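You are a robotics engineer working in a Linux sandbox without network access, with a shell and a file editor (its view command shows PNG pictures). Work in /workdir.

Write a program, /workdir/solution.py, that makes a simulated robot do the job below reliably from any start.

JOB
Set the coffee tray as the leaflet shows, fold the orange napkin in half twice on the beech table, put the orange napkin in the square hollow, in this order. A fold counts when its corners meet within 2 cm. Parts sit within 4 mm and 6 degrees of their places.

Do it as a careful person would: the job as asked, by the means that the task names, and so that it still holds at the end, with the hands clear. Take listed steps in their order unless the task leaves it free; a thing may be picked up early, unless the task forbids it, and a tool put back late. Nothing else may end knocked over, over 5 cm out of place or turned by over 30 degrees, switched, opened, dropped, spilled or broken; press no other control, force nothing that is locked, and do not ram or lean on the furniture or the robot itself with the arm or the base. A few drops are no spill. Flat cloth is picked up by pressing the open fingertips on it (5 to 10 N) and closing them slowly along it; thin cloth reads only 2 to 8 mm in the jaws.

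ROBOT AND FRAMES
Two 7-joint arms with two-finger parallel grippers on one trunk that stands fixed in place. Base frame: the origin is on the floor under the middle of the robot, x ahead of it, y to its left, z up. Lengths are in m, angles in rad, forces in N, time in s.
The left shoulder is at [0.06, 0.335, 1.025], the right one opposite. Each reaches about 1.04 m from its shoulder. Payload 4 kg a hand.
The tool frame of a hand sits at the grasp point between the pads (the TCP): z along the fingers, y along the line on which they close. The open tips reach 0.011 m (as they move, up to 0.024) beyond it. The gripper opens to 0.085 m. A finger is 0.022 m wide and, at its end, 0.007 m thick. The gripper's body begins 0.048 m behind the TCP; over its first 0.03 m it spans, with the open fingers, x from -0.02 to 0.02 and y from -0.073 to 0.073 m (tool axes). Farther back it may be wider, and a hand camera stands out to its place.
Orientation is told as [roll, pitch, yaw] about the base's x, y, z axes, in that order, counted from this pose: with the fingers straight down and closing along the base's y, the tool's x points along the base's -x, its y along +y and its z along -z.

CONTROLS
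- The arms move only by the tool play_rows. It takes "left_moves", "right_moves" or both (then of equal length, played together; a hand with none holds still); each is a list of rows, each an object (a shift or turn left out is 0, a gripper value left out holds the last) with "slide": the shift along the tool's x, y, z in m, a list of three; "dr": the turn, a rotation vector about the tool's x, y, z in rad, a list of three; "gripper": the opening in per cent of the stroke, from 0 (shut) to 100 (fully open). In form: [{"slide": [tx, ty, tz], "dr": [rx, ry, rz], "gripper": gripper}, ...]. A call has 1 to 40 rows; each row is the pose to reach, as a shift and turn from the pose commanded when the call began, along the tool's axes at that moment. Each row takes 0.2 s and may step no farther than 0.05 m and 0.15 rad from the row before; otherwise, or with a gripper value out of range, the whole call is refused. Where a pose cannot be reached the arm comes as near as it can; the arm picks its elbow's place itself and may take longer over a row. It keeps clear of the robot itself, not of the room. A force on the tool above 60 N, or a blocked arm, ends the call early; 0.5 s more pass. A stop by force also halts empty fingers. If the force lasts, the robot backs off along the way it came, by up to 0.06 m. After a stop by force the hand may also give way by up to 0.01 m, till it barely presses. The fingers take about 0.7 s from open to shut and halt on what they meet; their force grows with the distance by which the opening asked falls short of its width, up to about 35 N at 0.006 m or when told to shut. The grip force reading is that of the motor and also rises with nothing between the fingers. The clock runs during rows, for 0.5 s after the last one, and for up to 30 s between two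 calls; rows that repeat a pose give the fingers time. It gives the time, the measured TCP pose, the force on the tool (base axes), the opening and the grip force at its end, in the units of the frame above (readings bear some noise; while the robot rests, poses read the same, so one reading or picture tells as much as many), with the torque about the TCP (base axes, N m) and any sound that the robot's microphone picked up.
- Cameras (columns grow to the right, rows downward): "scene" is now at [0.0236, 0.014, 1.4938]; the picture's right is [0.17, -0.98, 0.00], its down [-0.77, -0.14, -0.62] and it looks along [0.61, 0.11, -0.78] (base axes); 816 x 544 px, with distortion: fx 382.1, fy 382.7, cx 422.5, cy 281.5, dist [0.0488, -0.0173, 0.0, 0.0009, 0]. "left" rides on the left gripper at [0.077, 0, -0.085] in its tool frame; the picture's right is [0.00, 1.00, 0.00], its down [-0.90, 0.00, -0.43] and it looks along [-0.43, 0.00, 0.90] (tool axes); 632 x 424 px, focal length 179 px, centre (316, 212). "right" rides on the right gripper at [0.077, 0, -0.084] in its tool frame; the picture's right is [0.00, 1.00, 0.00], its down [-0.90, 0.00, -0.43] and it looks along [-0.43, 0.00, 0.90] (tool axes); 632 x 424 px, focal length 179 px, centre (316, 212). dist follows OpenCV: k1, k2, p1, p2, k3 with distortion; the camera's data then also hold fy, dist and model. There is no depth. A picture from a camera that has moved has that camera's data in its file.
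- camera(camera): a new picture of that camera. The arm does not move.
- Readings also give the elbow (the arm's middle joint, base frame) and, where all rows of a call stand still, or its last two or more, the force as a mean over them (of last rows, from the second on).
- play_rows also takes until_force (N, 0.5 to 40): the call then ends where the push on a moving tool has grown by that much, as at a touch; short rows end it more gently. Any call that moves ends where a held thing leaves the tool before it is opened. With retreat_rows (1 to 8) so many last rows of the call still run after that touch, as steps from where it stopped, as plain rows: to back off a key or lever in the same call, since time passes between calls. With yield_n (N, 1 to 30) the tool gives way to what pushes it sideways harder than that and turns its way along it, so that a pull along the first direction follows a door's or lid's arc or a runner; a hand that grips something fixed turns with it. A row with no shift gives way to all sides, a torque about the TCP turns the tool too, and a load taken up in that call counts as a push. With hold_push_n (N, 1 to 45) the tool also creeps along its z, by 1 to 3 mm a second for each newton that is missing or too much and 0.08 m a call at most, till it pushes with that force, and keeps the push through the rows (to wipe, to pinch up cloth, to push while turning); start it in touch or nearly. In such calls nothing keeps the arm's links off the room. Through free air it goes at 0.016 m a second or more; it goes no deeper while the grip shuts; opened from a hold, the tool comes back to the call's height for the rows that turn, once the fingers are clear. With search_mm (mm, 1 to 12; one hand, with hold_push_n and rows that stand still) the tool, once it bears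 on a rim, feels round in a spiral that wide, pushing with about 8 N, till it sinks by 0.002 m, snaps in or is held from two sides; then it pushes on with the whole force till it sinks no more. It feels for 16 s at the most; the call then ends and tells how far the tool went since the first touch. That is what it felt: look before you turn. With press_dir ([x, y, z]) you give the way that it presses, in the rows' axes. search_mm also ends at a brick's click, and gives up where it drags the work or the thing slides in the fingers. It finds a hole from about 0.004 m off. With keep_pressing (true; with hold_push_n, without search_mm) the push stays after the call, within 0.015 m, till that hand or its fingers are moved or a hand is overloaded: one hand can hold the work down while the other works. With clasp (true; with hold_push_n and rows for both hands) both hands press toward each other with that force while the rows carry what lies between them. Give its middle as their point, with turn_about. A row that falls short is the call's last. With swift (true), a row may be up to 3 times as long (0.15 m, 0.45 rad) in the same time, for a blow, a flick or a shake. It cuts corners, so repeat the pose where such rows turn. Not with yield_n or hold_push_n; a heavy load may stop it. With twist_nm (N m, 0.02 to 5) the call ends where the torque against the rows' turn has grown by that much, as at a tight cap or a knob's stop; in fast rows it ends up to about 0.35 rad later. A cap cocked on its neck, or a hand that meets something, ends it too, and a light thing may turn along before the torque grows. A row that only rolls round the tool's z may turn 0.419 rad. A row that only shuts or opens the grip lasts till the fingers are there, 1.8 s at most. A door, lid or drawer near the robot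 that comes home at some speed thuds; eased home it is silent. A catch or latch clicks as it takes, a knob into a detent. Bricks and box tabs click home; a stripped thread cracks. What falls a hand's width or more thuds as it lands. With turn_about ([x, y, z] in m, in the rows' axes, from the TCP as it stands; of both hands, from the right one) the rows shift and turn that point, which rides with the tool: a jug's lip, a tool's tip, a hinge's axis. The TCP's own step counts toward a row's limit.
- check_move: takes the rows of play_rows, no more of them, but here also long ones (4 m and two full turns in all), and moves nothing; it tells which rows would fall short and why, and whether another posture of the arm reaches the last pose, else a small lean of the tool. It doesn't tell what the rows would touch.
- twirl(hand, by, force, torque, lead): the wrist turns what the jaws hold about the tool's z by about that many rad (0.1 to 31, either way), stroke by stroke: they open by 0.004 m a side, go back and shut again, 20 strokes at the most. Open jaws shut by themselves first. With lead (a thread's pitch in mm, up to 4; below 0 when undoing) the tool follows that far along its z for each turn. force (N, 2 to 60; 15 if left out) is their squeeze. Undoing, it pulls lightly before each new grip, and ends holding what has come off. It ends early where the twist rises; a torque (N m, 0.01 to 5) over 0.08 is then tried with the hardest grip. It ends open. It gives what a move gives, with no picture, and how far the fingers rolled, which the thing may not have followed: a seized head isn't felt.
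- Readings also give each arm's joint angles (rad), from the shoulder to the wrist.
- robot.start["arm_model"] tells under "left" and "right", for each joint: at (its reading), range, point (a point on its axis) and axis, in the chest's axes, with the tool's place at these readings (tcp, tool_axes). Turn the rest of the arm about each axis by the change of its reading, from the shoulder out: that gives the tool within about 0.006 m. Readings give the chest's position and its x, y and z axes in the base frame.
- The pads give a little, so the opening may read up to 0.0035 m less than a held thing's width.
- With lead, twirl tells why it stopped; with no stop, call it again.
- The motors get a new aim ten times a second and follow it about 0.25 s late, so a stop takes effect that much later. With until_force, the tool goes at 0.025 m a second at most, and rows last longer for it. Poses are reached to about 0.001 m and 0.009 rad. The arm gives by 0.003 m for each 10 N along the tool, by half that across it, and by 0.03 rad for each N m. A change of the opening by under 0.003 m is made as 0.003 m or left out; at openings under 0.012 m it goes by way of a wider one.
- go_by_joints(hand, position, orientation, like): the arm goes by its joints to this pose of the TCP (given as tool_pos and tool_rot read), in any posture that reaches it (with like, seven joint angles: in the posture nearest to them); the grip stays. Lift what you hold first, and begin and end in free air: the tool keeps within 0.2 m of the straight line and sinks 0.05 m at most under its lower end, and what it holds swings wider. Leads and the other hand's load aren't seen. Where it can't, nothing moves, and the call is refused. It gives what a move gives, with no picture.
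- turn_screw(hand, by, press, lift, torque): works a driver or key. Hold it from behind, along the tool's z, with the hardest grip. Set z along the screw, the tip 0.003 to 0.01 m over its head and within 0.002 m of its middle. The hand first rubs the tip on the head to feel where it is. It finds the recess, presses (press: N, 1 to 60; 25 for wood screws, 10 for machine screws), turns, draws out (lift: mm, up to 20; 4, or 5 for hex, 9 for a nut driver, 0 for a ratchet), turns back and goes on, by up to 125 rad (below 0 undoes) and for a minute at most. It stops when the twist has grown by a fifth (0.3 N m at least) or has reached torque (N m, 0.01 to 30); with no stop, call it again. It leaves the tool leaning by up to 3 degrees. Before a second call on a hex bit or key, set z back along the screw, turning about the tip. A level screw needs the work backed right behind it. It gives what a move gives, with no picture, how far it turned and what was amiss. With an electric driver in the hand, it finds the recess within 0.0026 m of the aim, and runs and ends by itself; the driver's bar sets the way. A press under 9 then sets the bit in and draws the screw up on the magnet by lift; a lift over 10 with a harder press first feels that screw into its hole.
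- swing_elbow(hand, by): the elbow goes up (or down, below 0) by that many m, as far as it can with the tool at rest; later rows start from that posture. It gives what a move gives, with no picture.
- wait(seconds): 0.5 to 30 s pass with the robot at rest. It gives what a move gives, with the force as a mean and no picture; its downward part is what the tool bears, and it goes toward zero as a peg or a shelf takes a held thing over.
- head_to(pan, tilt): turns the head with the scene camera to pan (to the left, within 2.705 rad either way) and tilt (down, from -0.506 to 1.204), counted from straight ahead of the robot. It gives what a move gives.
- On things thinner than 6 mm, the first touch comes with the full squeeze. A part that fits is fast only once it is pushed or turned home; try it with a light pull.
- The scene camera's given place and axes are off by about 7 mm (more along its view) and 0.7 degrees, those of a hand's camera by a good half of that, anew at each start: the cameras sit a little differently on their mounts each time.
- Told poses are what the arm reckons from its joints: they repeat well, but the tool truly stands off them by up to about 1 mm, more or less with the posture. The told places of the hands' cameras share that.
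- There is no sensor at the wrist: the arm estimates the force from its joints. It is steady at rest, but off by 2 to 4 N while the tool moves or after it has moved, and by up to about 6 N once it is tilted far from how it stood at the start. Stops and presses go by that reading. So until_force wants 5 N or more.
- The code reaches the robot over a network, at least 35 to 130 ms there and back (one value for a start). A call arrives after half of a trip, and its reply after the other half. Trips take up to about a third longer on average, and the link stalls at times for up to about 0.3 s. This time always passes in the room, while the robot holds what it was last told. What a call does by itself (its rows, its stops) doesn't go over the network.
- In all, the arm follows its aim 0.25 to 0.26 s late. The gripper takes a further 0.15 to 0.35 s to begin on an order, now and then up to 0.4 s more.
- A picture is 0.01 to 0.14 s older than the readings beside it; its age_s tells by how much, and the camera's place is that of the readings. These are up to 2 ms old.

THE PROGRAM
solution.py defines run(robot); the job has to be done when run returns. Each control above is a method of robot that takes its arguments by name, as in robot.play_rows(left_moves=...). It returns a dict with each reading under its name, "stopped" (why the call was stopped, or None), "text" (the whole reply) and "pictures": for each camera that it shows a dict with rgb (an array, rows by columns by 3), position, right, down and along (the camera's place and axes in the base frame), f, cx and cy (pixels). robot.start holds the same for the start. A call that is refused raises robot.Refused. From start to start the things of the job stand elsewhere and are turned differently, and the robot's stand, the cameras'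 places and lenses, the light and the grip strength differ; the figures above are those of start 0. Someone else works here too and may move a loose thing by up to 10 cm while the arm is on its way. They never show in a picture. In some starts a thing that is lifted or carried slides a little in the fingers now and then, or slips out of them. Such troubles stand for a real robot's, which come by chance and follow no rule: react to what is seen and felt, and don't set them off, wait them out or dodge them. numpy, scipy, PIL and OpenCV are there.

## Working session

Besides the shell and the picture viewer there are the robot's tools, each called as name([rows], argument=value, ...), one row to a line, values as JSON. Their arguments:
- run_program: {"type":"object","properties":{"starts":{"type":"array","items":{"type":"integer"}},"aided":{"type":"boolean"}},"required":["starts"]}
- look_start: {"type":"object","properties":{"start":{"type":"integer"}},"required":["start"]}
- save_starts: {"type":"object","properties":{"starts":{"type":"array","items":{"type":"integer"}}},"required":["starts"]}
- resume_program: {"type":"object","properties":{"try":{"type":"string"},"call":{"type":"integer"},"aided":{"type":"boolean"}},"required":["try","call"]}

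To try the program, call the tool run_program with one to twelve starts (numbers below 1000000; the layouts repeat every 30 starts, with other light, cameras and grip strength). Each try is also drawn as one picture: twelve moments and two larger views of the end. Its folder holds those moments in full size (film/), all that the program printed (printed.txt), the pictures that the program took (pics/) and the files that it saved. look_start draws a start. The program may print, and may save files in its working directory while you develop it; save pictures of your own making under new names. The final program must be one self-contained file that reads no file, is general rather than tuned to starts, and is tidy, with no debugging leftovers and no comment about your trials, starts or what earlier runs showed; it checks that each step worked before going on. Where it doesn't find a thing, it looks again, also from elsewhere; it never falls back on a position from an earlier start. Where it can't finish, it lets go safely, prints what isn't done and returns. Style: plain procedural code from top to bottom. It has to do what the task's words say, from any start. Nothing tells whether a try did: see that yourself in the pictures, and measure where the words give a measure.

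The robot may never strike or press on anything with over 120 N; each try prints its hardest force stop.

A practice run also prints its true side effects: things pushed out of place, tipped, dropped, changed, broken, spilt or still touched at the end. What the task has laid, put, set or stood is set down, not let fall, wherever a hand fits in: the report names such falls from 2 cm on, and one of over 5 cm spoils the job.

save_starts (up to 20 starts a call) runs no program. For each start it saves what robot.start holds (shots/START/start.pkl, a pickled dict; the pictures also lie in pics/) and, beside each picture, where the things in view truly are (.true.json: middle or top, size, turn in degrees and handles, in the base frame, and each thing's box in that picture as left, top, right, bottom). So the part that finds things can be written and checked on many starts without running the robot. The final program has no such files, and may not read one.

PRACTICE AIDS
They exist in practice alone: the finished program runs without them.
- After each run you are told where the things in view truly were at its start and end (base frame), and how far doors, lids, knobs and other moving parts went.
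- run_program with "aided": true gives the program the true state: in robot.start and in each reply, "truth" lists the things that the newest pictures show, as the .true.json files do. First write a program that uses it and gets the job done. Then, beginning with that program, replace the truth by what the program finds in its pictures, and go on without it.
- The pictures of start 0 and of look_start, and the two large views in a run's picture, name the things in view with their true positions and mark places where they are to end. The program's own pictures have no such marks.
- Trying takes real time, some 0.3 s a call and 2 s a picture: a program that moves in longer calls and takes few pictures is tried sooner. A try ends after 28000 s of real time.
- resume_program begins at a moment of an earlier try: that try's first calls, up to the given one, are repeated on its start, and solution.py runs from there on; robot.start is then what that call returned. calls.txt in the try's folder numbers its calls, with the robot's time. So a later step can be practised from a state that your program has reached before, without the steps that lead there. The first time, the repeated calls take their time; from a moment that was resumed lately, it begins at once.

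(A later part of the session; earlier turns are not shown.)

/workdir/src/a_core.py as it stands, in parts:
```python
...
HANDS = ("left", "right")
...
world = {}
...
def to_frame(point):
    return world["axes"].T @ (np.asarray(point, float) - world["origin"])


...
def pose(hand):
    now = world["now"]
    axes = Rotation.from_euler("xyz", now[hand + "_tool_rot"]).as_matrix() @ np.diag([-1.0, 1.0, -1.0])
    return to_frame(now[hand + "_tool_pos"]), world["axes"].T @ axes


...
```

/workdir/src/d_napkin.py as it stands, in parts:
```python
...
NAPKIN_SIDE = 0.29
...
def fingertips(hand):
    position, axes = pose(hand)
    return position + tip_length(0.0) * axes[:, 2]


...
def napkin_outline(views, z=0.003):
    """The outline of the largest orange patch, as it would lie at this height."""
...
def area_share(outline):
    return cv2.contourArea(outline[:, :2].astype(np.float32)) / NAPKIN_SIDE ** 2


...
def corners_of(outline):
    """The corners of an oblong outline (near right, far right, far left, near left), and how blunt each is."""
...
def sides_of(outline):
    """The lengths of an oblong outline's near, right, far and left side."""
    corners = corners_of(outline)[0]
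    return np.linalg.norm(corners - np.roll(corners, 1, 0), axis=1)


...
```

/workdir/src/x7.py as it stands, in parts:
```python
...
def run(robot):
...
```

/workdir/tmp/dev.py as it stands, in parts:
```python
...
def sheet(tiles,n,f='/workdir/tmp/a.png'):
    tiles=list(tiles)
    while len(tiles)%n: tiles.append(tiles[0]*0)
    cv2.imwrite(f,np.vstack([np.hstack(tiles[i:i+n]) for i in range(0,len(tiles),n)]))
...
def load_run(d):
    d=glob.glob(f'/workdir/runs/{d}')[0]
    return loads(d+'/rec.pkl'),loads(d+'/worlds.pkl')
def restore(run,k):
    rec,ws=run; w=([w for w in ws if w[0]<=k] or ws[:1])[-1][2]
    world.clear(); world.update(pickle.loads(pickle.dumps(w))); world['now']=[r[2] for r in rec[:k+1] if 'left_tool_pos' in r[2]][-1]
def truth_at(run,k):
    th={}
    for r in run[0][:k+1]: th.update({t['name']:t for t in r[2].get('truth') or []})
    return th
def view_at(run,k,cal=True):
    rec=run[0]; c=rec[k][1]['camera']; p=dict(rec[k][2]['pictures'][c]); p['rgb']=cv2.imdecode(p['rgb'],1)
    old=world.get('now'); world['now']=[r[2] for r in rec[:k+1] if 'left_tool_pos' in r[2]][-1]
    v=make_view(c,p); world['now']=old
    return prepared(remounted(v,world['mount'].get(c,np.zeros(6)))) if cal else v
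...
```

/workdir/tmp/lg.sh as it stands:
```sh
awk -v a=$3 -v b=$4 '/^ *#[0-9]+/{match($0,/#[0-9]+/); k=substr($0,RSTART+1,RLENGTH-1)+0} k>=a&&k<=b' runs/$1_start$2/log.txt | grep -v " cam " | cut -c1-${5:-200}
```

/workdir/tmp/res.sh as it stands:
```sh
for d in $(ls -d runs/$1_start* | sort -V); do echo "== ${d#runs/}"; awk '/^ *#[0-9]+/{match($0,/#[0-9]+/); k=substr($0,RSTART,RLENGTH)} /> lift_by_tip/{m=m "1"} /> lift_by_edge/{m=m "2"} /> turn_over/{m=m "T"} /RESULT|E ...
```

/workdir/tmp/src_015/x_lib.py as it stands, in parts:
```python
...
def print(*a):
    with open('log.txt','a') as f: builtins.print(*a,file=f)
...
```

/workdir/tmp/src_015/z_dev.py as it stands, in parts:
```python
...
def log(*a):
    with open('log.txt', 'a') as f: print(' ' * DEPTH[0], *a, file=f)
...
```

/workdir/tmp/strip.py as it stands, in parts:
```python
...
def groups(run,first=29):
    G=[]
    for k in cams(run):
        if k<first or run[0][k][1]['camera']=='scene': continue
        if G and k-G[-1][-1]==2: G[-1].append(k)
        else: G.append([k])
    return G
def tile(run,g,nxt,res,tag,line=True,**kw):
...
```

```bash
cd /workdir; sh tmp/res.sh 036
```

```text
== 036_start0
#28 {'narrow': 0.265,'press': 5,'left inset': 0.022,'apex': 0.12,'low': 0.03}
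#219 12222222 spread [[370,138,14],[97,163,1],[84,-129,1],[361,-145,11]]
#228 slid [294,135,15] [-271,12,-14] [-280,1,-11] [10,-282,-3] max 406 top 19 [293,294,290,287]
#244 trail [17.  6.] 0.087 294
#263 fold1 [25,146,10] [31,6,-6] [2,7,1] [-15,-286,-9] max 295 top 19 [292,144,299,141]
#272 slid [16,-50,10] [-3,29,-5] [-7,3,1] [282,-56,-9] max 297 top 18 [138,299,149,301]
#281 slid [19,-58,9] [-4,30,-5] [-7,3,1] [279,-47,-8] max 293 top 17 [139,294,149,305]
#296 failed 2
#328 2 ZeroDivisionError
== 036_start1
#28 {'narrow': 0.24,'press': 5,'left inset': 0.022,'apex': 0.135,'low': 0.03}
#128 1222 spread [[320,139,18],[37,104,1],[78,-183,1],[262,-124,7]]
#137 slid [303,142,17] [-283,-14,-16] [-188,-47,-5] [-78,-255,-11] max 402 top 21 [293,228,296,289]
#153 trail [11. -1.] 0.086 295
#158 trail [40.  1.] 0.08 295
#176 fold1 [34,147,1] [33,8,1] [8,8,0] [4,-289,8] max 298 top 15 [293,144,303,155]
#185 slid [-11,-36,0] [7,33,2] [-1,15,0] [268,-112,9] max 298 top 15 [158,290,157,300]
#194 slid [6,-77,1] [-1,33,1] [-1,15,0] [256,-65,8] max 275 top 19 [161,272,153,303]
#203 slid [6,-78,1] [-1,33,1] [-1,15,0] [256,-64,8] max 275 top 19 [161,273,155,304]
#212 slid [10,-82,1] [-2,33,1] [-1,15,0] [252,-60,8] max 270 top 20 [162,269,153,302]
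#228 trail [ 24. -13.] -0.144 173
#246 fold2 [29,-92,9] [84,123,1] [-13,54,0] [3,-7,-8] max 153 top 26 [176,141,170,142]
#271 put [88,-388,15] [131,123,13] [19,152,1] [0,-8,-6] max 186 top 39 [170,141,182,156]
#374 222 ZeroDivisionError
== 036_start5
#28 {'narrow': 0.265,'press': 5,'left inset': 0.022,'apex': 0.105,'low': 0.03}
#85 12 spread [[300,154,8],[55,171,1],[42,-120,2],[288,-137,4]]
#94 slid [272,141,8] [-243,7,-7] [-245,11,-3] [1,-293,-4] max 386 top 14 [288,262,293,259]
#110 trail [  9. -13.] 0.066 297
#115 trail [ 26. -16.] 0.134 299
#133 fold1 [17,130,1] [36,5,0] [16,11,7] [-19,-296,-3] max 306 top 15 [297,146,301,158]
#142 slid [14,-82,1] [-5,35,0] [-10,18,3] [293,-31,0] max 305 top 15 [161,297,150,308]
#158 trail [-3. -4.] 0.076 180
#163 trail [14. -7.] -0.043 180
#181 fold2 [24,-88,3] [21,36,0] [-9,63,-1] [-9,-8,1] max 63 top 19 [179,142,179,147]
#206 put [99,-386,11] [29,35,0] [6,141,-5] [-11,-8,2] max 141 top 29 [169,144,185,153]
== 036_start6
#28 {'narrow': 0.24,'press': 5,'left inset': 0.022,'apex': 0.12,'low': 0.03}
#298 12222222222 spread [[300,116,1],[89,180,1],[79,-113,2],[345,-128,14]]
#307 slid [234,79,1] [-211,56,0] [-275,0,-12] [67,-239,13] max 405 top 18 [297,273,295,238]
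#323 trail [  7. -22.] 0.043 296
#328 trail [ 46. -22.] 0.053 299
#346 fold1 [43,111,2] [30,16,6] [25,11,2] [-12,-283,-1] max 302 top 16 [295,142,304,151]
#355 slid [25,-80,1] [-14,31,8] [-10,25,2] [281,-35,0] max 302 top 15 [151,297,152,303]
#371 trail [ 6. -7.] 0.048 151
#376 trail [32. -5.] 0.094 151
#394 fold2 [38,-86,7] [-5,36,0] [18,7,-4] [-18,2,-2] max 36 top 20 [156,153,156,148]
#419 put [189,-199,7] [-7,2,-1] [32,123,-9] [-94,-172,14] max 196 top 56 [246,124,167,156]
== 036_start8
#28 {'narrow': 0.265,'press': 5,'left inset': 0.022,'apex': 0.135,'low': 0.03}
#132 1222 spread [[269,89,23],[87,168,1],[135,-114,6],[258,-59,6]]
#141 slid [182,28,22] [-168,103,-21] [-129,-40,0] [-29,-146,-16] max 289 top 27 [285,206,217,262]
#157 trail [35. -6.] 0.048 290
#176 fold1 [37,141,9] [0,-5,1] [5,0,3] [-11,-290,-5] max 290 top 13 [289,142,299,148]
#185 slid [12,-79,9] [5,0,0] [-1,7,3] [292,-19,-5] max 292 top 14 [147,295,149,302]
#202 trail [89. 17.] 0.0 51
#222 fold2 [-21,-80,-12] [4,4,3] [-1,7,3] [290,5,16] max 290 top 13 [146,288,120,287]
#234 slid [-21,-80,-12] [4,4,3] [-1,7,3] [290,5,16] max 290 top 13 [147,291,122,287]
#245 slid [-21,-80,-12] [4,4,3] [-1,7,3] [290,5,16] max 290 top 13 [147,288,143,287]
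#256 slid [-21,-80,-12] [4,4,3] [-1,7,3] [290,5,16] max 290 top 13 [147,290,144,285]
#267 slid [-21,-80,-12] [4,4,3] [-1,7,3] [290,5,16] max 290 top 13 [147,288,142,294]
#292 put [-10,-117,1] [5,5,2] [-2,7,4] [287,50,3] max 291 top 13 [144,229,137,181]
== 036_start10
#28 {'narrow': 0.24,'press': 5,'left inset': 0.022,'apex': 0.105,'low': 0.03}
#201 1222222 spread [[354,132,7],[71,152,1],[72,-137,9],[354,-141,9]]
#210 slid [305,128,7] [-282,12,-6] [-279,-1,0] [6,-277,2] max 408 top 14 [293,291,285,289]
#226 trail [11. -8.] 0.151 281
#231 trail [36. -4.] 0.172 286
#250 fold1 [35,135,7] [28,11,0] [17,9,7] [-28,-282,-4] max 298 top 16 [292,146,302,155]
#259 slid [23,-68,1] [-12,22,4] [-7,20,7] [280,-45,1] max 299 top 16 [157,296,149,309]
#275 trail [-14.  -9.] -0.138 164
#280 trail [21. -7.] -0.017 164
#299 fold2 [39,-77,6] [47,171,0] [-5,115,-3] [-18,-11,-1] max 193 top 25 [162,142,167,150]
#324 put [95,-374,11] [39,168,13] [3,128,-4] [-20,-13,2] max 190 top 32 [156,144,170,146]
== 036_start11
#28 {'narrow': 0.265,'press': 5,'left inset': 0.022,'apex': 0.12,'low': 0.03}
#308 122222222222 spread [[345,135,1],[56,157,9],[48,-129,1],[332,-144,8]]
#317 slid [316,128,1] [-289,13,8] [-263,19,-7] [-5,-280,7] max 408 top 17 [293,279,290,288]
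#328 failed 1
#335  ZeroDivisionError
== 036_start13
#28 {'narrow': 0.24,'press': 5,'left inset': 0.022,'apex': 0.135,'low': 0.03}
#112 122 spread [[345,146,8],[61,154,3],[68,-133,1],[360,-118,14]]
#121 slid [318,136,7] [-283,7,-4] [-290,-4,-13] [8,-270,7] max 402 top 17 [288,290,287,285]
#137 trail [ 23. -16.] -0.022 295
#155 fold1 [17,116,6] [25,16,1] [10,12,4] [-2,-281,-1] max 298 top 15 [301,144,306,153]
#164 slid [33,-72,7] [-15,26,1] [-12,11,4] [282,-13,-4] max 299 top 15 [157,299,152,306]
#180 trail [15. 15.] 0.082 156
#198 fold2 [32,-55,9] [72,164,-4] [7,84,0] [-24,-8,-8] max 197 top 34 [166,144,162,147]
#223 put [103,-385,17] [55,171,-8] [29,128,-4] [-26,-6,-5] max 194 top 40 [157,149,158,146]
#347 2212 ZeroDivisionError
== 036_start14
#28 {'narrow': 0.265,'press': 5,'left inset': 0.022,'apex': 0.105,'low': 0.03}
#269 1222222222 spread [[315,118,29],[62,172,7],[41,-121,7],[294,-146,3]]
#278 slid [290,112,29] [-255,40,-22] [-257,11,4] [-3,-265,-27] max 395 top 29 [292,269,289,264]
#295 trail [ 59. -43.] -0.003 255
#317 fold1 [194,125,28] [-149,15,-27] [-125,10,12] [33,-267,-24] max 336 top 28 [282,209,287,212]
#331 slid [194,125,28] [-149,15,-27] [-125,10,12] [33,-267,-24] max 336 top 28 [288,209,294,208]
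#342 slid [194,125,28] [-149,15,-27] [-125,10,12] [33,-267,-24] max 336 top 28 [294,195,294,197]
#351 slid [196,113,28] [-139,21,-20] [-129,10,14] [27,-264,-26] max 330 top 28 [297,198,290,186]
#360 slid [197,108,28] [-141,27,-20] [-127,16,14] [14,-266,-26] max 331 top 28 [297,194,291,188]
#376 trail [ 65. -19.] 0.013 296
#394 fold2 [55,112,6] [80,16,1] [92,10,19] [-10,-282,-5] max 311 top 20 [299,122,297,125]
#403 slid [22,129,6] [80,15,0] [92,16,19] [-2,-286,-5] max 311 top 20 [297,120,296,126]
#428 put [84,-176,22] [35,47,-17] [-12,92,13] [-1,-266,-21] max 314 top 34 [295,113,264,86]
== 036_start19
#28 {'narrow': 0.24,'press': 5,'left inset': 0.022,'apex': 0.12,'low': 0.03}
#209 1222222 spread [[306,116,15],[112,207,8],[53,-74,9],[326,-137,11]]
#218 slid [233,86,15] [-206,57,-8] [-279,10,-7] [69,-242,-4] max 406 top 20 [288,285,293,242]
#234 trail [ 6. -5.] 0.048 275
#239 trail [42. -4.] 0.101 276
#257 fold1 [51,139,20] [3,2,7] [10,0,1] [-22,-280,-13] max 283 top 27 [288,142,300,142]
#266 slid [13,-60,19] [-1,2,8] [2,12,0] [275,-64,-12] max 284 top 27 [145,292,149,304]
#275 slid [23,-73,19] [-1,3,8] [1,11,0] [267,-46,-12] max 273 top 27 [145,282,146,306]
#291 trail [ 10. -11.] 0.029 150
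#309 fold2 [7,-81,7] [4,4,8] [-1,17,0] [-9,-5,-6] max 21 top 37 [152,146,149,147]
#318 slid [26,-77,7] [6,4,6] [0,17,0] [-9,-5,-6] max 21 top 35 [150,144,147,146]
#343 put [85,-372,12] [8,2,9] [1,18,-3] [-13,-6,0] max 25 top 45 [152,147,155,146]
== 036_start22
#28 {'narrow': 0.265,'press': 5,'left inset': 0.022,'apex': 0.135,'low': 0.03}
#147 12222 spread [[330,144,13],[52,162,1],[49,-130,3],[312,-124,12]]
#156 slid [299,139,11] [-277,8,-9] [-263,-12,-9] [-13,-273,1] max 396 top 15 [296,282,281,281]
#172 trail [38.  4.] 0.017 290
#190 fold1 [37,146,1] [29,0,1] [10,-1,9] [-7,-285,0] max 287 top 18 [289,137,300,141]
#199 slid [17,-58,1] [3,29,1] [2,13,7] [287,-31,0] max 290 top 17 [144,299,141,308]
#215 trail [14. 12.] -0.051 161
#233 fold2 [15,-49,1] [87,115,25] [-14,54,-16] [7,-9,16] max 147 top 30 [153,141,162,146]
#258 put [78,-363,10] [93,110,33] [34,165,-3] [4,-7,13] max 168 top 44 [160,146,159,147]
#348 222 ZeroDivisionError
== 036_start26
#28 {'narrow': 0.24,'press': 5,'left inset': 0.022,'apex': 0.105,'low': 0.03}
#349 1222222222222 ZeroDivisionError
```

```bash
cd /workdir; sh tmp/lg.sh 036 22 155 192 220; cat tmp/raw.py; cat tmp/top.py
```

```text
  RESULT slid [299, 139, 11] [-277, 8, -9] [-263, -12, -9] [-13, -273, 1] max 396 top 15 [296, 282, 281, 281]
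  > take_side ([0.0225, 0.1494, 0.0], [0.0204, -0.1465, 0.0], 0.0090) 
   #157 t277/1022 go_by_joints 
   > reach_under (right, -0.1376) 
    #158 t280/1026  R9 [-48.6, -139.3, 0.6] R(h1.67 t1.08) F[-3, -2, 1] w55.2 
    #159 t282/1030  R7 [-15.0, -140.1, 24.9] R(h1.67 t1.35) F[-3, -3, 1] w55.2 
   < reach_under  None  
   > slide_napkin ([0.0225, 0.1494, 0.0], [0.0204, -0.1465, 0.0], 0.0700, [-0.026, 0.0014, 0.0]) 
    #160 t285/1035  L14 [92.4, 1.8, 59.1] R(h0.00 t0.01) F[1, 3, 1] w85.2 
    #161 t286/1037  L3 [91.7, 0.6, 18.6] R(h-0.00 t0.01) F[2, 1, 1] w85.2 
    #162 t289/1045  L12 [44.6, 0.6, 12.1] R(h-0.00 t0.00) F[5, 2, 4] w85.2 MISS7 
       TRUE napkin [[267, 132, 11], [-4, 149, -14], [-19, -144, 1], [245, -140, 12]] 0.93 top 0.015 {}
    #163 t290/1049  L3 [44.2, 0.7, 59.6] R(h-0.00 t0.00) F[0, 2, -2] w85.2 
       TRUE napkin [[264, 132, 11], [-4, 149, -15], [-22, -143, -1], [242, -141, 12]] 0.92 top 0.015 {}
   < slide_napkin  None  
   > clamp (right) 
    #164 t293/1057  R10 [-24.6, -140.6, 6.6] R(h1.67 t1.35) F[-2, -2, 2] w1.6 
       TRUE napkin [[264, 132, 11], [-4, 149, -15], [-23, -141, 7], [242, -141, 12]] 0.92 top 0.015 {}
   < clamp  True  
   > reach_under (left, 0.1274) 
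    #165 t298/1073  L21 [-55.9, 142.4, -4.5] R(h0.73 t1.40) F[0, 0, 0] w55.2 
    #166 t300/1081  L8 [-16.1, 140.9, 24.1] R(h0.83 t1.40) F[-1, 1, -1] w55.2 
       TRUE napkin [[264, 132, 11], [1, 148, -14], [-23, -141, 7], [242, -141, 12]] 0.92 top 0.015 {}
   < reach_under  None  
   > clamp (left) 
    #167 t303/1091  L10 [-27.5, 143.0, 8.1] R(h0.83 t1.41) F[-5, 3, 1] w1.6 
       TRUE napkin [[264, 133, 11], [1, 144, -7], [-23, -141, 7], [242, -141, 12]] 0.91 top 0.015 {}
   < clamp  True  
  < take_side  {left:[0.0135, -0.0228, 0.0], right:[0.0227, 0.0084, 0.0]}  
  #168 t311/1132  L34 [211.3, 142.3, 169.6] R(h1.49 t0.76) F[-2, 3, 0] w1.6 MISS4 R34 [208.0, -141.8, 161.9] R(h1.58 t0.14) F[1, -1, -1] w1.6 
     TRUE napkin [[39, 143, 1], [204, 140, 137], [208, -141, 162], [34, -140, 1]] 0.62 top 0.162 {}
  RESULT trail [38.  4.] 0.017 290
  #173 t316/1154  L8 [79.0, 146.3, 50.2] R(h1.06 t0.95) F[0, 0, -2] w1.6 R8 [79.0, -138.3, 50.1] R(h1.63 t0.65) F[1, -2, 0] w1.6 
     TRUE napkin [[39, 143, 1], [91, 144, 17], [80, -138, 50], [34, -140, 1]] 0.54 top 0.050 {}
  #178 t319/1169  L2 [43.8, 144.5, 30.5] R(h0.98 t1.04) F[1, 0, -2] w1.6 R2 [43.5, -138.1, 30.7] R(h1.64 t0.81) F[-1, -2, 0] w1.6 
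     TRUE napkin [[38, 144, 1], [67, 145, 2], [44, -138, 30], [34, -140, 1]] 0.5 top 0.030 {}
  #183 t323/1196  L2 [44.1, 145.1, 33.0] R(h0.98 t1.04) F[0, 1, -2] w13.7 R2 [44.5, -138.1, 32.9] R(h1.64 t0.81) F[-1, -2, 1] w13.7 
     TRUE napkin [[37, 146, 1], [66, 146, 2], [44, -137, 26], [29, -139, 1]] 0.5 top 0.026 {}
  #184 t325/1200  L4 [5.0, 175.8, 55.9] R(h0.98 t1.04) F[1, 1, -1] w13.7 R4 [-2.6, -142.5, 64.4] R(h1.64 t0.81) F[-2, -2, 0] w13.7 
     TRUE napkin [[37, 146, 1], [66, 146, 2], [40, -140, 10], [30, -139, 1]] 0.5 top 0.018 {}
  #185 t328/1203  L7 [54.0, 237.4, 189.2] R(h1.49 t0.42) F[0, 2, 0] w13.7 R7 [49.7, -211.6, 191.2] R(h1.58 t0.21) F[-1, -1, -1] w13.7 
 < fold_in_half  True (<view>, <view>) 
 #186 t335/1211  L26 [149.9, 207.7, 216.5] R(h-1.57 t0.35) F[0, 2, -1] w39.6 R26 [149.7, -188.4, 216.7] R(h1.57 t0.35) F[2, -1, -2] w40.4 
 RESULT fold1 [37, 146, 1] [29, 0, 1] [10, -1, 9] [-7, -285, 0] max 287 top 18 [289, 137, 300, 141]
 > fold_in_half (<(562, 3)>, 1, 0.0120) 
  > slide_napkin ([0.173, 0.1525, 0.0], [0.032, 0.148, 0.0], 0.1450, [0.018, -0.0007, 0.0]) 
   #191 t340/1220  L9 [106.2, 5.1, 58.6] R(h-0.77 t0.00) F[2, 3, 0] w85.2 
   #192 t341/1223  L3 [108.3, 5.7, 19.5] R(h-0.77 t0.01) F[2, 3, -1] w85.2 
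exec(open('/workdir/tmp/dev.py').read())
T=[]
for s in sys.argv[3:]:
    s,*ks=s.split(':'); run=load_run(f'{sys.argv[1]}_start{s}')
    for k in ks:
        k=min(cams(run),key=lambda j:abs(j-int(k))); r=run[0][k]; im=cv2.resize(cv2.imdecode(r[2]['pictures'][r[1]['camera']]['rgb'],1)[...,::-1],(632,424)); cv2.putText(im,f"{s}#{k} {r[1]['camera']}",(3,14),0,0.5,(255,255,255)); T.append(im)
sheet(T,int(sys.argv[2]),'/workdir/tmp/a.jpg')
exec(open('/workdir/tmp/strip.py').read().split("if __name__")[0])
n=int(sys.argv[1]); x0,x1,y0,y1=map(float,sys.argv[2].split(',')); res=(y1-y0)*n/1600; T=[]
for s in sys.argv[3:]:
    d,*ks=s.split(':'); run=load_run(d if '_' in d else d+'*')
    for k in ks:
        k=min(cams(run),key=lambda j:abs(j-int(k))); g=[j for j in cams(run) if abs(j-k)<=2]; restore(run,k)
        im,px=top([view_at(run,j) for j in g],res,0.004 if y1>-0.1 else 0.013,x0,x1,y0,y1)
        for x in np.arange(0,x1,0.05):
            for y in np.arange(-0.4,0.3,0.05): cv2.drawMarker(im,px((x,y)),(0,0,0),0,5)
        t=truth_at(run,g[-1]).get('orange napkin')
        for i,c in enumerate(t['own_corners'] if t else []): cv2.circle(im,px(to_frame(c)),3,[(255,0,0),(255,255,255)][i%2],1)
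        cv2.putText(im,f'{d}#{k}',(2,12),0,0.45,(0,0,0)); T.append(im)
sheet(T,n,'/workdir/tmp/a.jpg')
```

```bash
cd /workdir; cat tmp/strip.py; cat tmp/strip2.py; python3 tmp/strip2.py 036 13 6:0:300 11:0:310 26 14:0:272
```

```text
exec(open('/workdir/tmp/dev.py').read())
def top(V,res,z=0.003,x0=-0.04,x1=0.42,y0=-0.23,y1=0.27):
    P=grid(np.arange(x1,x0,-res),np.arange(y1,y0,-res),[z])[:,:,0]; im=0;W=1e-6
    for v in V:
        px=project(v,P); w=(unit(v['position']-P)[...,2]**12*sample(v['free'],px))[...,None]; im=im+w*sample(v['rgb'],px); W=W+w
    return np.clip(im/W,0,255).astype(np.uint8)[...,::-1].copy(),lambda p:(int(round((y1-p[1])/res)),int(round((x1-p[0])/res)))
def groups(run,first=29):
    G=[]
    for k in cams(run):
        if k<first or run[0][k][1]['camera']=='scene': continue
        if G and k-G[-1][-1]==2: G[-1].append(k)
        else: G.append([k])
    return G
def tile(run,g,nxt,res,tag,line=True,**kw):
    restore(run,max(g[-1],40)); V=[view_at(run,k) for k in g]; im,px=top(V,res,**kw)
    if line:
        for p in napkin_outline(V)[::3]: cv2.circle(im,px(p),0,(0,255,0))
    t=truth_at(run,g[-1]).get('orange napkin')
    for i,c in enumerate(t['own_corners'] if t else []): cv2.circle(im,px(to_frame(c)),3,[(255,0,0),(255,255,255)][i%2],1)
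    for k in range(g[-1],nxt):
        n,kw,o=run[0][k]
        if 'hold_push_n' in kw:
            for h in HANDS:
                if h+'_moves' in kw:
                    world['now']=o; p,A=pose(h); p=p+0.024*A[:,2]
                    cv2.line(im,px(p-0.02*A[:,1]),px(p+0.02*A[:,1]),(0,0,0),1); cv2.putText(im,'%.1f'%(run[0][min(k+1,len(run[0])-1)][2].get(h+'_width',0)*1000),px(p+[0.02,-0.015,0]),0,0.35,(255,255,0))
    cv2.putText(im,f'{tag}#{g[0]}',(2,10),0,0.38,(0,0,0)); return im
if __name__=='__main__':
    n=int(sys.argv[2]); res=0.5*n/1700; T=[]
    for s in sys.argv[3:]:
        s,*sel=s.split(':'); run=load_run(f'{sys.argv[1]}_start{s}'); G=groups(run)
        for i,g in enumerate(G):
            if sel and not int(sel[0])<=g[0]<=int(sel[-1]): continue
            T.append(tile(run,g,G[i+1][0] if i+1<len(G) else len(run[0]),res,s,n>6))
    sheet(T,n,'/workdir/tmp/a.jpg')
exec(open('/workdir/tmp/strip.py').read().split("if __name__")[0])
n=int(sys.argv[2]); res=0.42*n/1700; T=[]
for s in sys.argv[3:]:
    s,*sel=s.split(':'); run=load_run(f'{sys.argv[1]}_start{s}'); G=groups(run)
    for i,g in enumerate(G):
        nxt=G[i+1][0] if i+1<len(G) else len(run[0])
        if sel and not int(sel[0])<=g[0]<=int(sel[-1]): continue
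        if any('hold_push_n' in run[0][k][1] for k in range(g[-1],nxt)): T.append(tile(run,g,nxt,res,s,False,x0=-0.01,x1=0.39,y0=-0.19,y1=0.23))
sheet(T,n,'/workdir/tmp/a.jpg')
```

View /workdir/tmp/a.jpg

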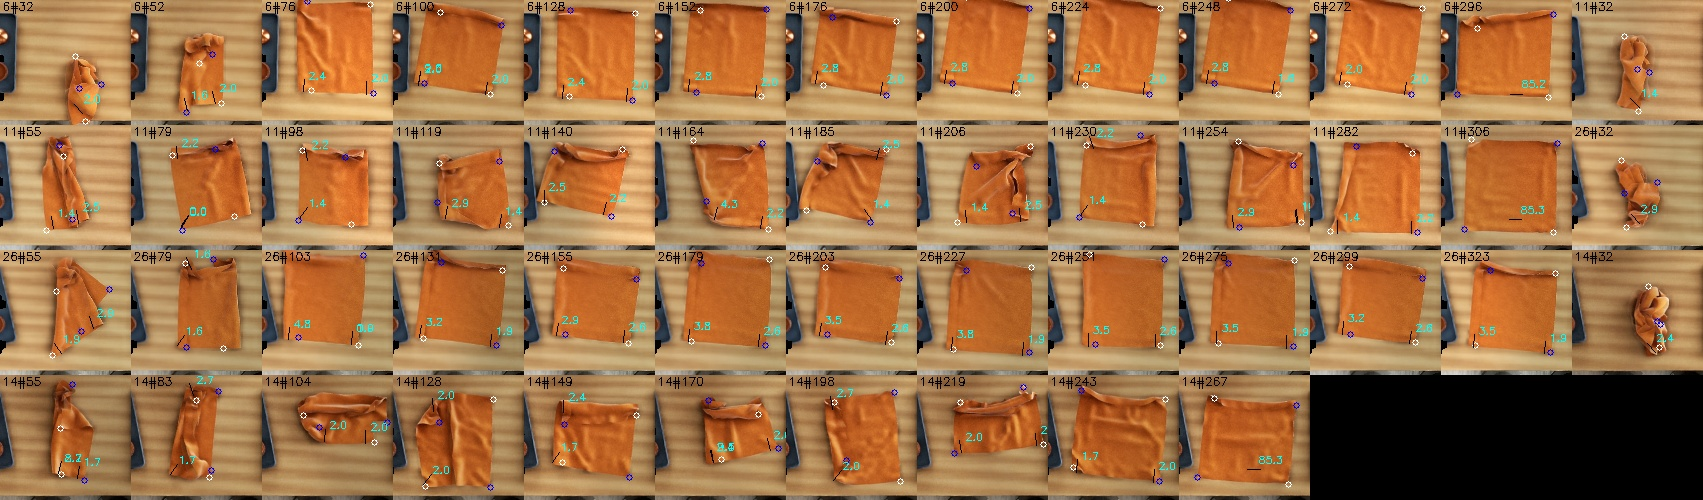

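```bash
cd /workdir; cat tmp/dev.py; cat > tmp/t40.py <<'E'
exec(open('/workdir/tmp/strip.py').read().split("if __name__")[0])
import glob
out=[]
for d in sorted(glob.glob(f'/workdir/runs/{sys.argv[1]}_start*')):
    name=d.split('/')[-1]; run=load_run(name); G=groups(run); txt=open(d+'/log.txt').read().split('\n')
    marks=[]; k=0
    for l in txt:
        t=l.strip()
        if t.startswith('#'): k=int(t[1:].split()[0])
        if t.startswith('> lift_by_edge'): marks.append(k)
    for k in marks:
        gi=min(range(len(G)),key=lambda i:abs(G[i][-1]-k)); g=G[gi]
        nx=[h for h in G[gi+1:] if len(h)==2]
        if not nx: continue
        rec={'name':name,'k':k,'k2':nx[0][-1]}
        for tag,gg in (('a',g),('b',nx[0])):
            restore(run,max(gg[-1],40)); rec[tag]=napkin_outline([view_at(run,j) for j in gg])
            rec['t'+tag]=np.array([to_frame(c) for c in truth_at(run,gg[-1])['orange napkin']['own_corners']])
        for j in range(k,nx[0][0]):
            n,kw,o=run[0][j]
            if 'hold_push_n' in kw:
                for h in HANDS:
                    if h+'_moves' in kw:
                        world['now']=o; p,A=pose(h); rec[h]=(p+0.024*A[:,2],A,run[0][j+1][2].get(h+'_width',0))
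            if kw.get('until_force'):
                world['now']=o; rec['span']=np.linalg.norm(fingertips('left')-fingertips('right'))
        out.append(rec)
pickle.dump(out,open(f'/workdir/tmp/lifts_{sys.argv[1]}.pkl','wb')); print(len(out))
E
(python3 tmp/t40.py 036 & python3 tmp/t40.py 034; wait; python3 tmp/t40.py 027)
```

```text
import glob,pickle,time,sys
for f in sorted(glob.glob('/workdir/src/[a-w]_*.py')): exec(compile(open(f).read(),f,'exec'))
np.set_printoptions(suppress=True,linewidth=200,precision=4)
def load9(s):
    p=pickle.load(open(f'/workdir/runs/009_start{s}/pics.pkl','rb')); world.update(axes=np.eye(3),origin=np.array([0,0,0.74])); V={}; th={}
    for n,q in p.items():
        world['now']=q['state']; V[n]=make_view(n[:-1],q); th.update({t['name']:t for t in q['truth']})
    for h in HANDS:
        v0=V[h+'0']; A=v0['axes'].T@v0['tool'][1]; b=v0['axes'].T@(v0['tool'][0]-v0['position'])
        for n,v in V.items():
            if n.startswith(h): v['tool']=v['position']+v['axes']@b,v['axes']@A
    return V,th
import json
def load_shot(s):
    st=pickle.load(open(f'/workdir/shots/{s}/start.pkl','rb')); world.update(axes=np.eye(3),origin=np.array([0,0,0.74]),now=st); th={}
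    for f in glob.glob(f'/workdir/shots/{s}/pics/*.true.json'): th.update({t['name']:t for t in json.load(open(f))['things']})
    return {c:make_view(c,p) for c,p in st['pictures'].items()},th
NAMES={'holder':'copper cup holder','cup':'porcelain cup','dome':'copper dome','tumbler':'teal tumbler','dish':'brass sweet dish','sweet':'pink sweet','lid':'brass dish lid','tray':'walnut coffee tray','blue tray':'blue cup tray'}
def draw(view,pts,centre,half=45,zoom=4):
    c=project(view,centre); M=np.array([[zoom,0,-zoom*(c[0]-half)],[0,zoom,-zoom*(c[1]-half)]],float)
    im=cv2.warpAffine(view['rgb'][...,::-1].copy(),M,(int(2*half*zoom),)*2,flags=cv2.INTER_CUBIC)
    for p in project(view,pts): cv2.circle(im,tuple(np.clip(M@[*p,1],-9999,9999).round().astype(int).tolist()),0,(0,255,0),-1)
    return im
def sheet(tiles,n,f='/workdir/tmp/a.png'):
    tiles=list(tiles)
    while len(tiles)%n: tiles.append(tiles[0]*0)
    cv2.imwrite(f,np.vstack([np.hstack(tiles[i:i+n]) for i in range(0,len(tiles),n)]))
def yaw(R): return round(np.degrees(np.arctan2(R[1,0],R[0,0])),1)
def loads(f):
    out=[]
    with open(f,'rb') as fh:
        while True:
            try: out.append(pickle.load(fh))
            except EOFError: return out
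def load_run(d):
    d=glob.glob(f'/workdir/runs/{d}')[0]
    return loads(d+'/rec.pkl'),loads(d+'/worlds.pkl')
def restore(run,k):
    rec,ws=run; w=([w for w in ws if w[0]<=k] or ws[:1])[-1][2]
    world.clear(); world.update(pickle.loads(pickle.dumps(w))); world['now']=[r[2] for r in rec[:k+1] if 'left_tool_pos' in r[2]][-1]
def truth_at(run,k):
    th={}
    for r in run[0][:k+1]: th.update({t['name']:t for t in r[2].get('truth') or []})
    return th
def view_at(run,k,cal=True):
    rec=run[0]; c=rec[k][1]['camera']; p=dict(rec[k][2]['pictures'][c]); p['rgb']=cv2.imdecode(p['rgb'],1)
    old=world.get('now'); world['now']=[r[2] for r in rec[:k+1] if 'left_tool_pos' in r[2]][-1]
    v=make_view(c,p); world['now']=old
    return prepared(remounted(v,world['mount'].get(c,np.zeros(6)))) if cal else v
def cams(run): return [k for k,r in enumerate(run[0]) if r[0]=='camera']
51
93
71
```

```bash
cd /workdir; cat > tmp/t41.py <<'E'
exec(open('/workdir/tmp/dev.py').read())
R=sum((pickle.load(open(f'/workdir/tmp/lifts_{n}.pkl','rb')) for n in sys.argv[1:]),[])
rows=[]
for r in R:
    if 'left' not in r or 'right' not in r or len(r['b'])<50: continue
    d=r['left'][0]-r['right'][0]; sa=sides_of(r['a']); sb=sides_of(r['b']); bl=corners_of(r['b'])[1][[0,3]].max()
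    box=np.prod(cv2.minAreaRect(r['a'][:, :2].astype(np.float32))[1])/NAPKIN_SIDE**2
    obl=area_share(r['a'])>max(0.84*box,0.38)
    typ='side' if abs(d[0])>abs(d[1]) else 'near'
    tc=[np.linalg.norm(r['ta'][:,:2]-r[h][0][:2],axis=1).min() for h in HANDS]
    ok=0.285<sb[0]<0.306 and bl<0.009 and area_share(r['b'])>0.62
    rows.append((typ,obl,np.linalg.norm(d[:2]),r.get('span',0),tc[0],tc[1],r['left'][2],r['right'][2],sb[0],sb[1],sb[3],bl,ok,r['name'],r['k']))
for typ in ('near','side'):
    for obl in (False,True):
        for lo,hi in ((0,0.12),(0.12,0.16),(0.16,0.19),(0.19,0.21),(0.21,0.23),(0.23,0.245),(0.245,0.4)):
            s=[x for x in rows if x[0]==typ and x[1]==obl and lo<=x[2]<hi]
            if s: print(typ,obl,lo,hi,'n',len(s),'ok',sum(x[12] for x in s),'w',sorted(int(1000*x[8]) for x in s))
print()
for x in rows:
    if x[2]>0.235 and x[0]=='side': print(x[0],x[1],*[int(1000*v) for v in x[2:6]],'%.1f %.1f'%(1000*x[6],1000*x[7]),'->',*[int(1000*v) for v in x[8:12]],*x[12:])
s=[x for x in rows if max(x[4:6])<0.034]; print('both true corners',len(s),sum(x[12] for x in s),[(x[0][0],int(1000*x[8]),int(1000*x[11])) for x in s if not x[12]])
s=[x for x in rows if x[8]>0.22]; print('lateral',np.percentile([max(x[9:11]) for x in s],[10,25,50,75,90]),np.percentile([x[9] for x in s],[10,25,50,75,90]),np.percentile([x[10] for x in s],[10,25,50,75,90]))
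E
python3 tmp/t41.py 027 034 036
```

```text
near False 0 0.12 n 47 ok 6 w [97, 102, 114, 121, 128, 133, 134, 139, 141, 152, 160, 161, 172, 173, 175, 180, 182, 182, 183, 188, 189, 198, 199, 200, 202, 204, 204, 217, 222, 223, 225, 227, 228, 229, 230, 239, 240, 255, 282, 284, 288, 288, 290, 292, 292, 293, 299]
near False 0.12 0.16 n 20 ok 3 w [80, 102, 126, 182, 200, 201, 214, 217, 218, 219, 226, 234, 236, 245, 259, 263, 284, 285, 293, 295]
near False 0.16 0.19 n 14 ok 2 w [148, 200, 215, 226, 237, 249, 251, 252, 261, 264, 273, 280, 286, 287]
near False 0.19 0.21 n 5 ok 1 w [210, 263, 275, 278, 292]
near False 0.21 0.23 n 8 ok 1 w [259, 260, 285, 287, 288, 292, 293, 293]
near False 0.23 0.245 n 3 ok 1 w [213, 288, 292]
near False 0.245 0.4 n 1 ok 1 w [294]
near True 0.19 0.21 n 4 ok 1 w [252, 255, 268, 295]
near True 0.21 0.23 n 18 ok 1 w [232, 244, 249, 252, 252, 253, 253, 255, 255, 255, 257, 257, 268, 268, 269, 270, 291, 295]
near True 0.23 0.245 n 6 ok 2 w [273, 278, 279, 288, 292, 292]
near True 0.245 0.4 n 5 ok 3 w [279, 292, 294, 294, 294]
side False 0 0.12 n 10 ok 1 w [126, 146, 159, 161, 178, 190, 224, 243, 266, 293]
side False 0.12 0.16 n 6 ok 2 w [155, 161, 217, 265, 288, 294]
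side False 0.16 0.19 n 8 ok 1 w [161, 243, 244, 249, 266, 284, 291, 295]
side False 0.19 0.21 n 2 ok 0 w [261, 288]
side False 0.21 0.23 n 1 ok 0 w [284]
side False 0.23 0.245 n 2 ok 0 w [201, 263]
side False 0.245 0.4 n 1 ok 1 w [289]
side True 0 0.12 n 1 ok 0 w [222]
side True 0.12 0.16 n 1 ok 0 w [199]
side True 0.16 0.19 n 2 ok 0 w [223, 237]
side True 0.19 0.21 n 5 ok 0 w [58, 142, 190, 216, 227]
side True 0.21 0.23 n 5 ok 1 w [222, 250, 273, 288, 296]
side True 0.23 0.245 n 9 ok 0 w [229, 243, 244, 248, 252, 254, 259, 289, 295]
side True 0.245 0.4 n 22 ok 3 w [162, 178, 181, 183, 211, 215, 233, 244, 244, 257, 258, 261, 268, 274, 280, 281, 288, 289, 290, 294, 296, 302]

side True 235 223 49 29 6.4 1.9 -> 259 190 200 2 False 027_start0 127
side True 259 268 66 38 2.9 1.9 -> 288 250 117 10 False 027_start0 193
side True 261 247 117 83 2.0 2.7 -> 181 134 145 11 False 027_start10 244
side True 256 250 118 109 2.2 2.2 -> 302 74 126 4 False 027_start11 84
side True 253 263 22 30 2.3 1.7 -> 258 275 259 6 False 027_start13 322
side True 240 228 14 31 2.1 1.7 -> 229 238 281 4 False 027_start19 218
side False 241 274 26 31 1.9 2.9 -> 201 321 262 7 False 027_start22 302
side True 242 245 20 32 1.9 1.9 -> 295 232 257 10 False 027_start26 108
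side True 250 256 27 26 2.0 2.0 -> 296 215 251 2 True 027_start6 78
side False 245 253 31 35 1.8 2.1 -> 289 228 237 4 True 027_start8 57
side True 245 257 28 29 1.6 1.6 -> 290 249 184 3 True 034_start0 84
side True 252 220 25 82 1.9 1.9 -> 215 102 142 10 False 034_start0 259
side True 250 236 20 33 2.0 2.0 -> 261 234 238 3 False 034_start10 81
side True 246 275 28 21 2.2 2.2 -> 211 227 179 9 False 034_start11 85
side True 251 262 48 64 2.3 2.0 -> 294 132 176 6 False 034_start13 136
side False 238 273 30 40 1.9 2.4 -> 263 179 51 16 False 034_start22 276
side True 252 274 20 31 1.9 1.9 -> 162 175 267 10 False 034_start5 85
side True 249 249 37 52 2.2 1.9 -> 268 185 181 9 False 034_start5 254
side True 256 267 32 50 1.8 2.1 -> 289 236 249 6 True 034_start8 84
side True 237 208 23 33 2.4 2.1 -> 254 288 244 9 False 034_start8 280
side True 255 231 21 51 2.6 2.6 -> 244 196 215 6 False 036_start0 81
side True 251 258 24 15 1.9 1.9 -> 281 235 196 10 False 036_start0 126
side True 249 244 17 43 2.4 2.0 -> 257 268 263 4 False 036_start10 81
side True 253 225 79 90 3.2 2.3 -> 178 13 33 3 False 036_start13 279
side True 261 257 37 118 2.7 1.7 -> 233 154 126 25 False 036_start14 85
side True 240 243 59 23 2.0 2.0 -> 252 237 205 5 False 036_start14 130
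side True 246 262 27 32 1.7 2.1 -> 274 276 250 4 False 036_start19 81
side True 259 262 91 71 1.9 1.9 -> 280 136 81 8 False 036_start22 81
side True 249 239 9 27 1.6 1.6 -> 244 287 303 4 False 036_start26 81
side True 261 0 16 64 5.9 2.1 -> 183 326 270 12 False 036_start8 84
both true corners 107 20 [('s', 199, 8), ('s', 288, 20), ('n', 293, 9), ('n', 126, 19), ('s', 244, 15), ('n', 226, 9), ('s', 161, 13), ('s', 243, 5), ('n', 252, 2), ('s', 258, 6), ('s', 243, 28), ('n', 251, 4), ('s', 229, 4), ('n', 260, 23), ('n', 292, 9), ('s', 201, 7), ('n', 259, 3), ('s', 295, 10), ('s', 161, 26), ('n', 213, 16), ('s', 161, 5), ('n', 226, 7), ('n', 201, 5), ('n', 263, 5), ('s', 248, 5), ('n', 275, 10), ('n', 217, 5), ('n', 200, 10), ('s', 261, 3), ('s', 190, 7), ('s', 211, 9), ('s', 126, 17), ('n', 228, 17), ('n', 284, 5), ('s', 216, 6), ('n', 264, 5), ('n', 255, 5), ('s', 162, 10), ('s', 224, 4), ('n', 148, 27), ('s', 254, 9), ('s', 159, 10), ('n', 263, 6), ('s', 281, 10), ('n', 287, 12), ('n', 294, 17), ('n', 232, 3), ('n', 291, 12), ('n', 279, 13), ('n', 292, 14), ('n', 222, 4), ('s', 222, 5), ('s', 223, 6), ('n', 210, 20), ('s', 227, 8), ('n', 237, 5), ('s', 250, 7), ('n', 278, 7), ('n', 134, 4), ('n', 214, 8), ('n', 215, 12), ('n', 288, 13), ('s', 274, 4), ('n', 278, 8), ('n', 273, 4), ('n', 279, 4), ('n', 285, 7), ('s', 244, 4), ('n', 257, 6), ('n', 268, 4), ('n', 255, 7), ('n', 270, 4), ('n', 253, 4), ('n', 268, 5), ('n', 257, 5), ('n', 269, 4), ('n', 253, 8), ('n', 240, 3), ('n', 255, 6), ('n', 244, 2), ('n', 252, 4), ('n', 249, 3), ('n', 255, 4), ('n', 252, 3), ('n', 255, 4), ('n', 252, 4), ('n', 173, 9)]
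lateral [0.1853 0.2462 0.2758 0.2914 0.2957] [0.1583 0.2296 0.2605 0.283  0.2924] [0.1764 0.2293 0.2648 0.2899 0.2944]
```

```bash
cd /workdir; cat > tmp/t42.py <<'E'
exec(open('/workdir/tmp/strip.py').read().split("if __name__")[0])
n=int(sys.argv[1]); res=0.42*n/1700; T=[]
for s in sys.argv[2:]:
    name,k=s.split(':'); run=load_run(name); G=groups(run); gi=min(range(len(G)),key=lambda i:abs(G[i][-1]-int(k)))
    gj=next(j for j in range(gi+1,len(G)) if len(G[j])==2)
    for i in (gi,gj): T.append(tile(run,G[i],G[i+1][0] if i==gi else G[i][-1],res,name[1:3]+'/'+name[9:],False,x0=-0.01,x1=0.41,y0=-0.19,y1=0.23))
sheet(T,n,'/workdir/tmp/a.jpg')
E
python3 tmp/t42.py 6 027_start13:322 034_start10:81 034_start11:85 034_start5:85 036_start0:126 036_start19:81 036_start26:81 034_start0:84 027_start6:78
```

```text
(no output)
```

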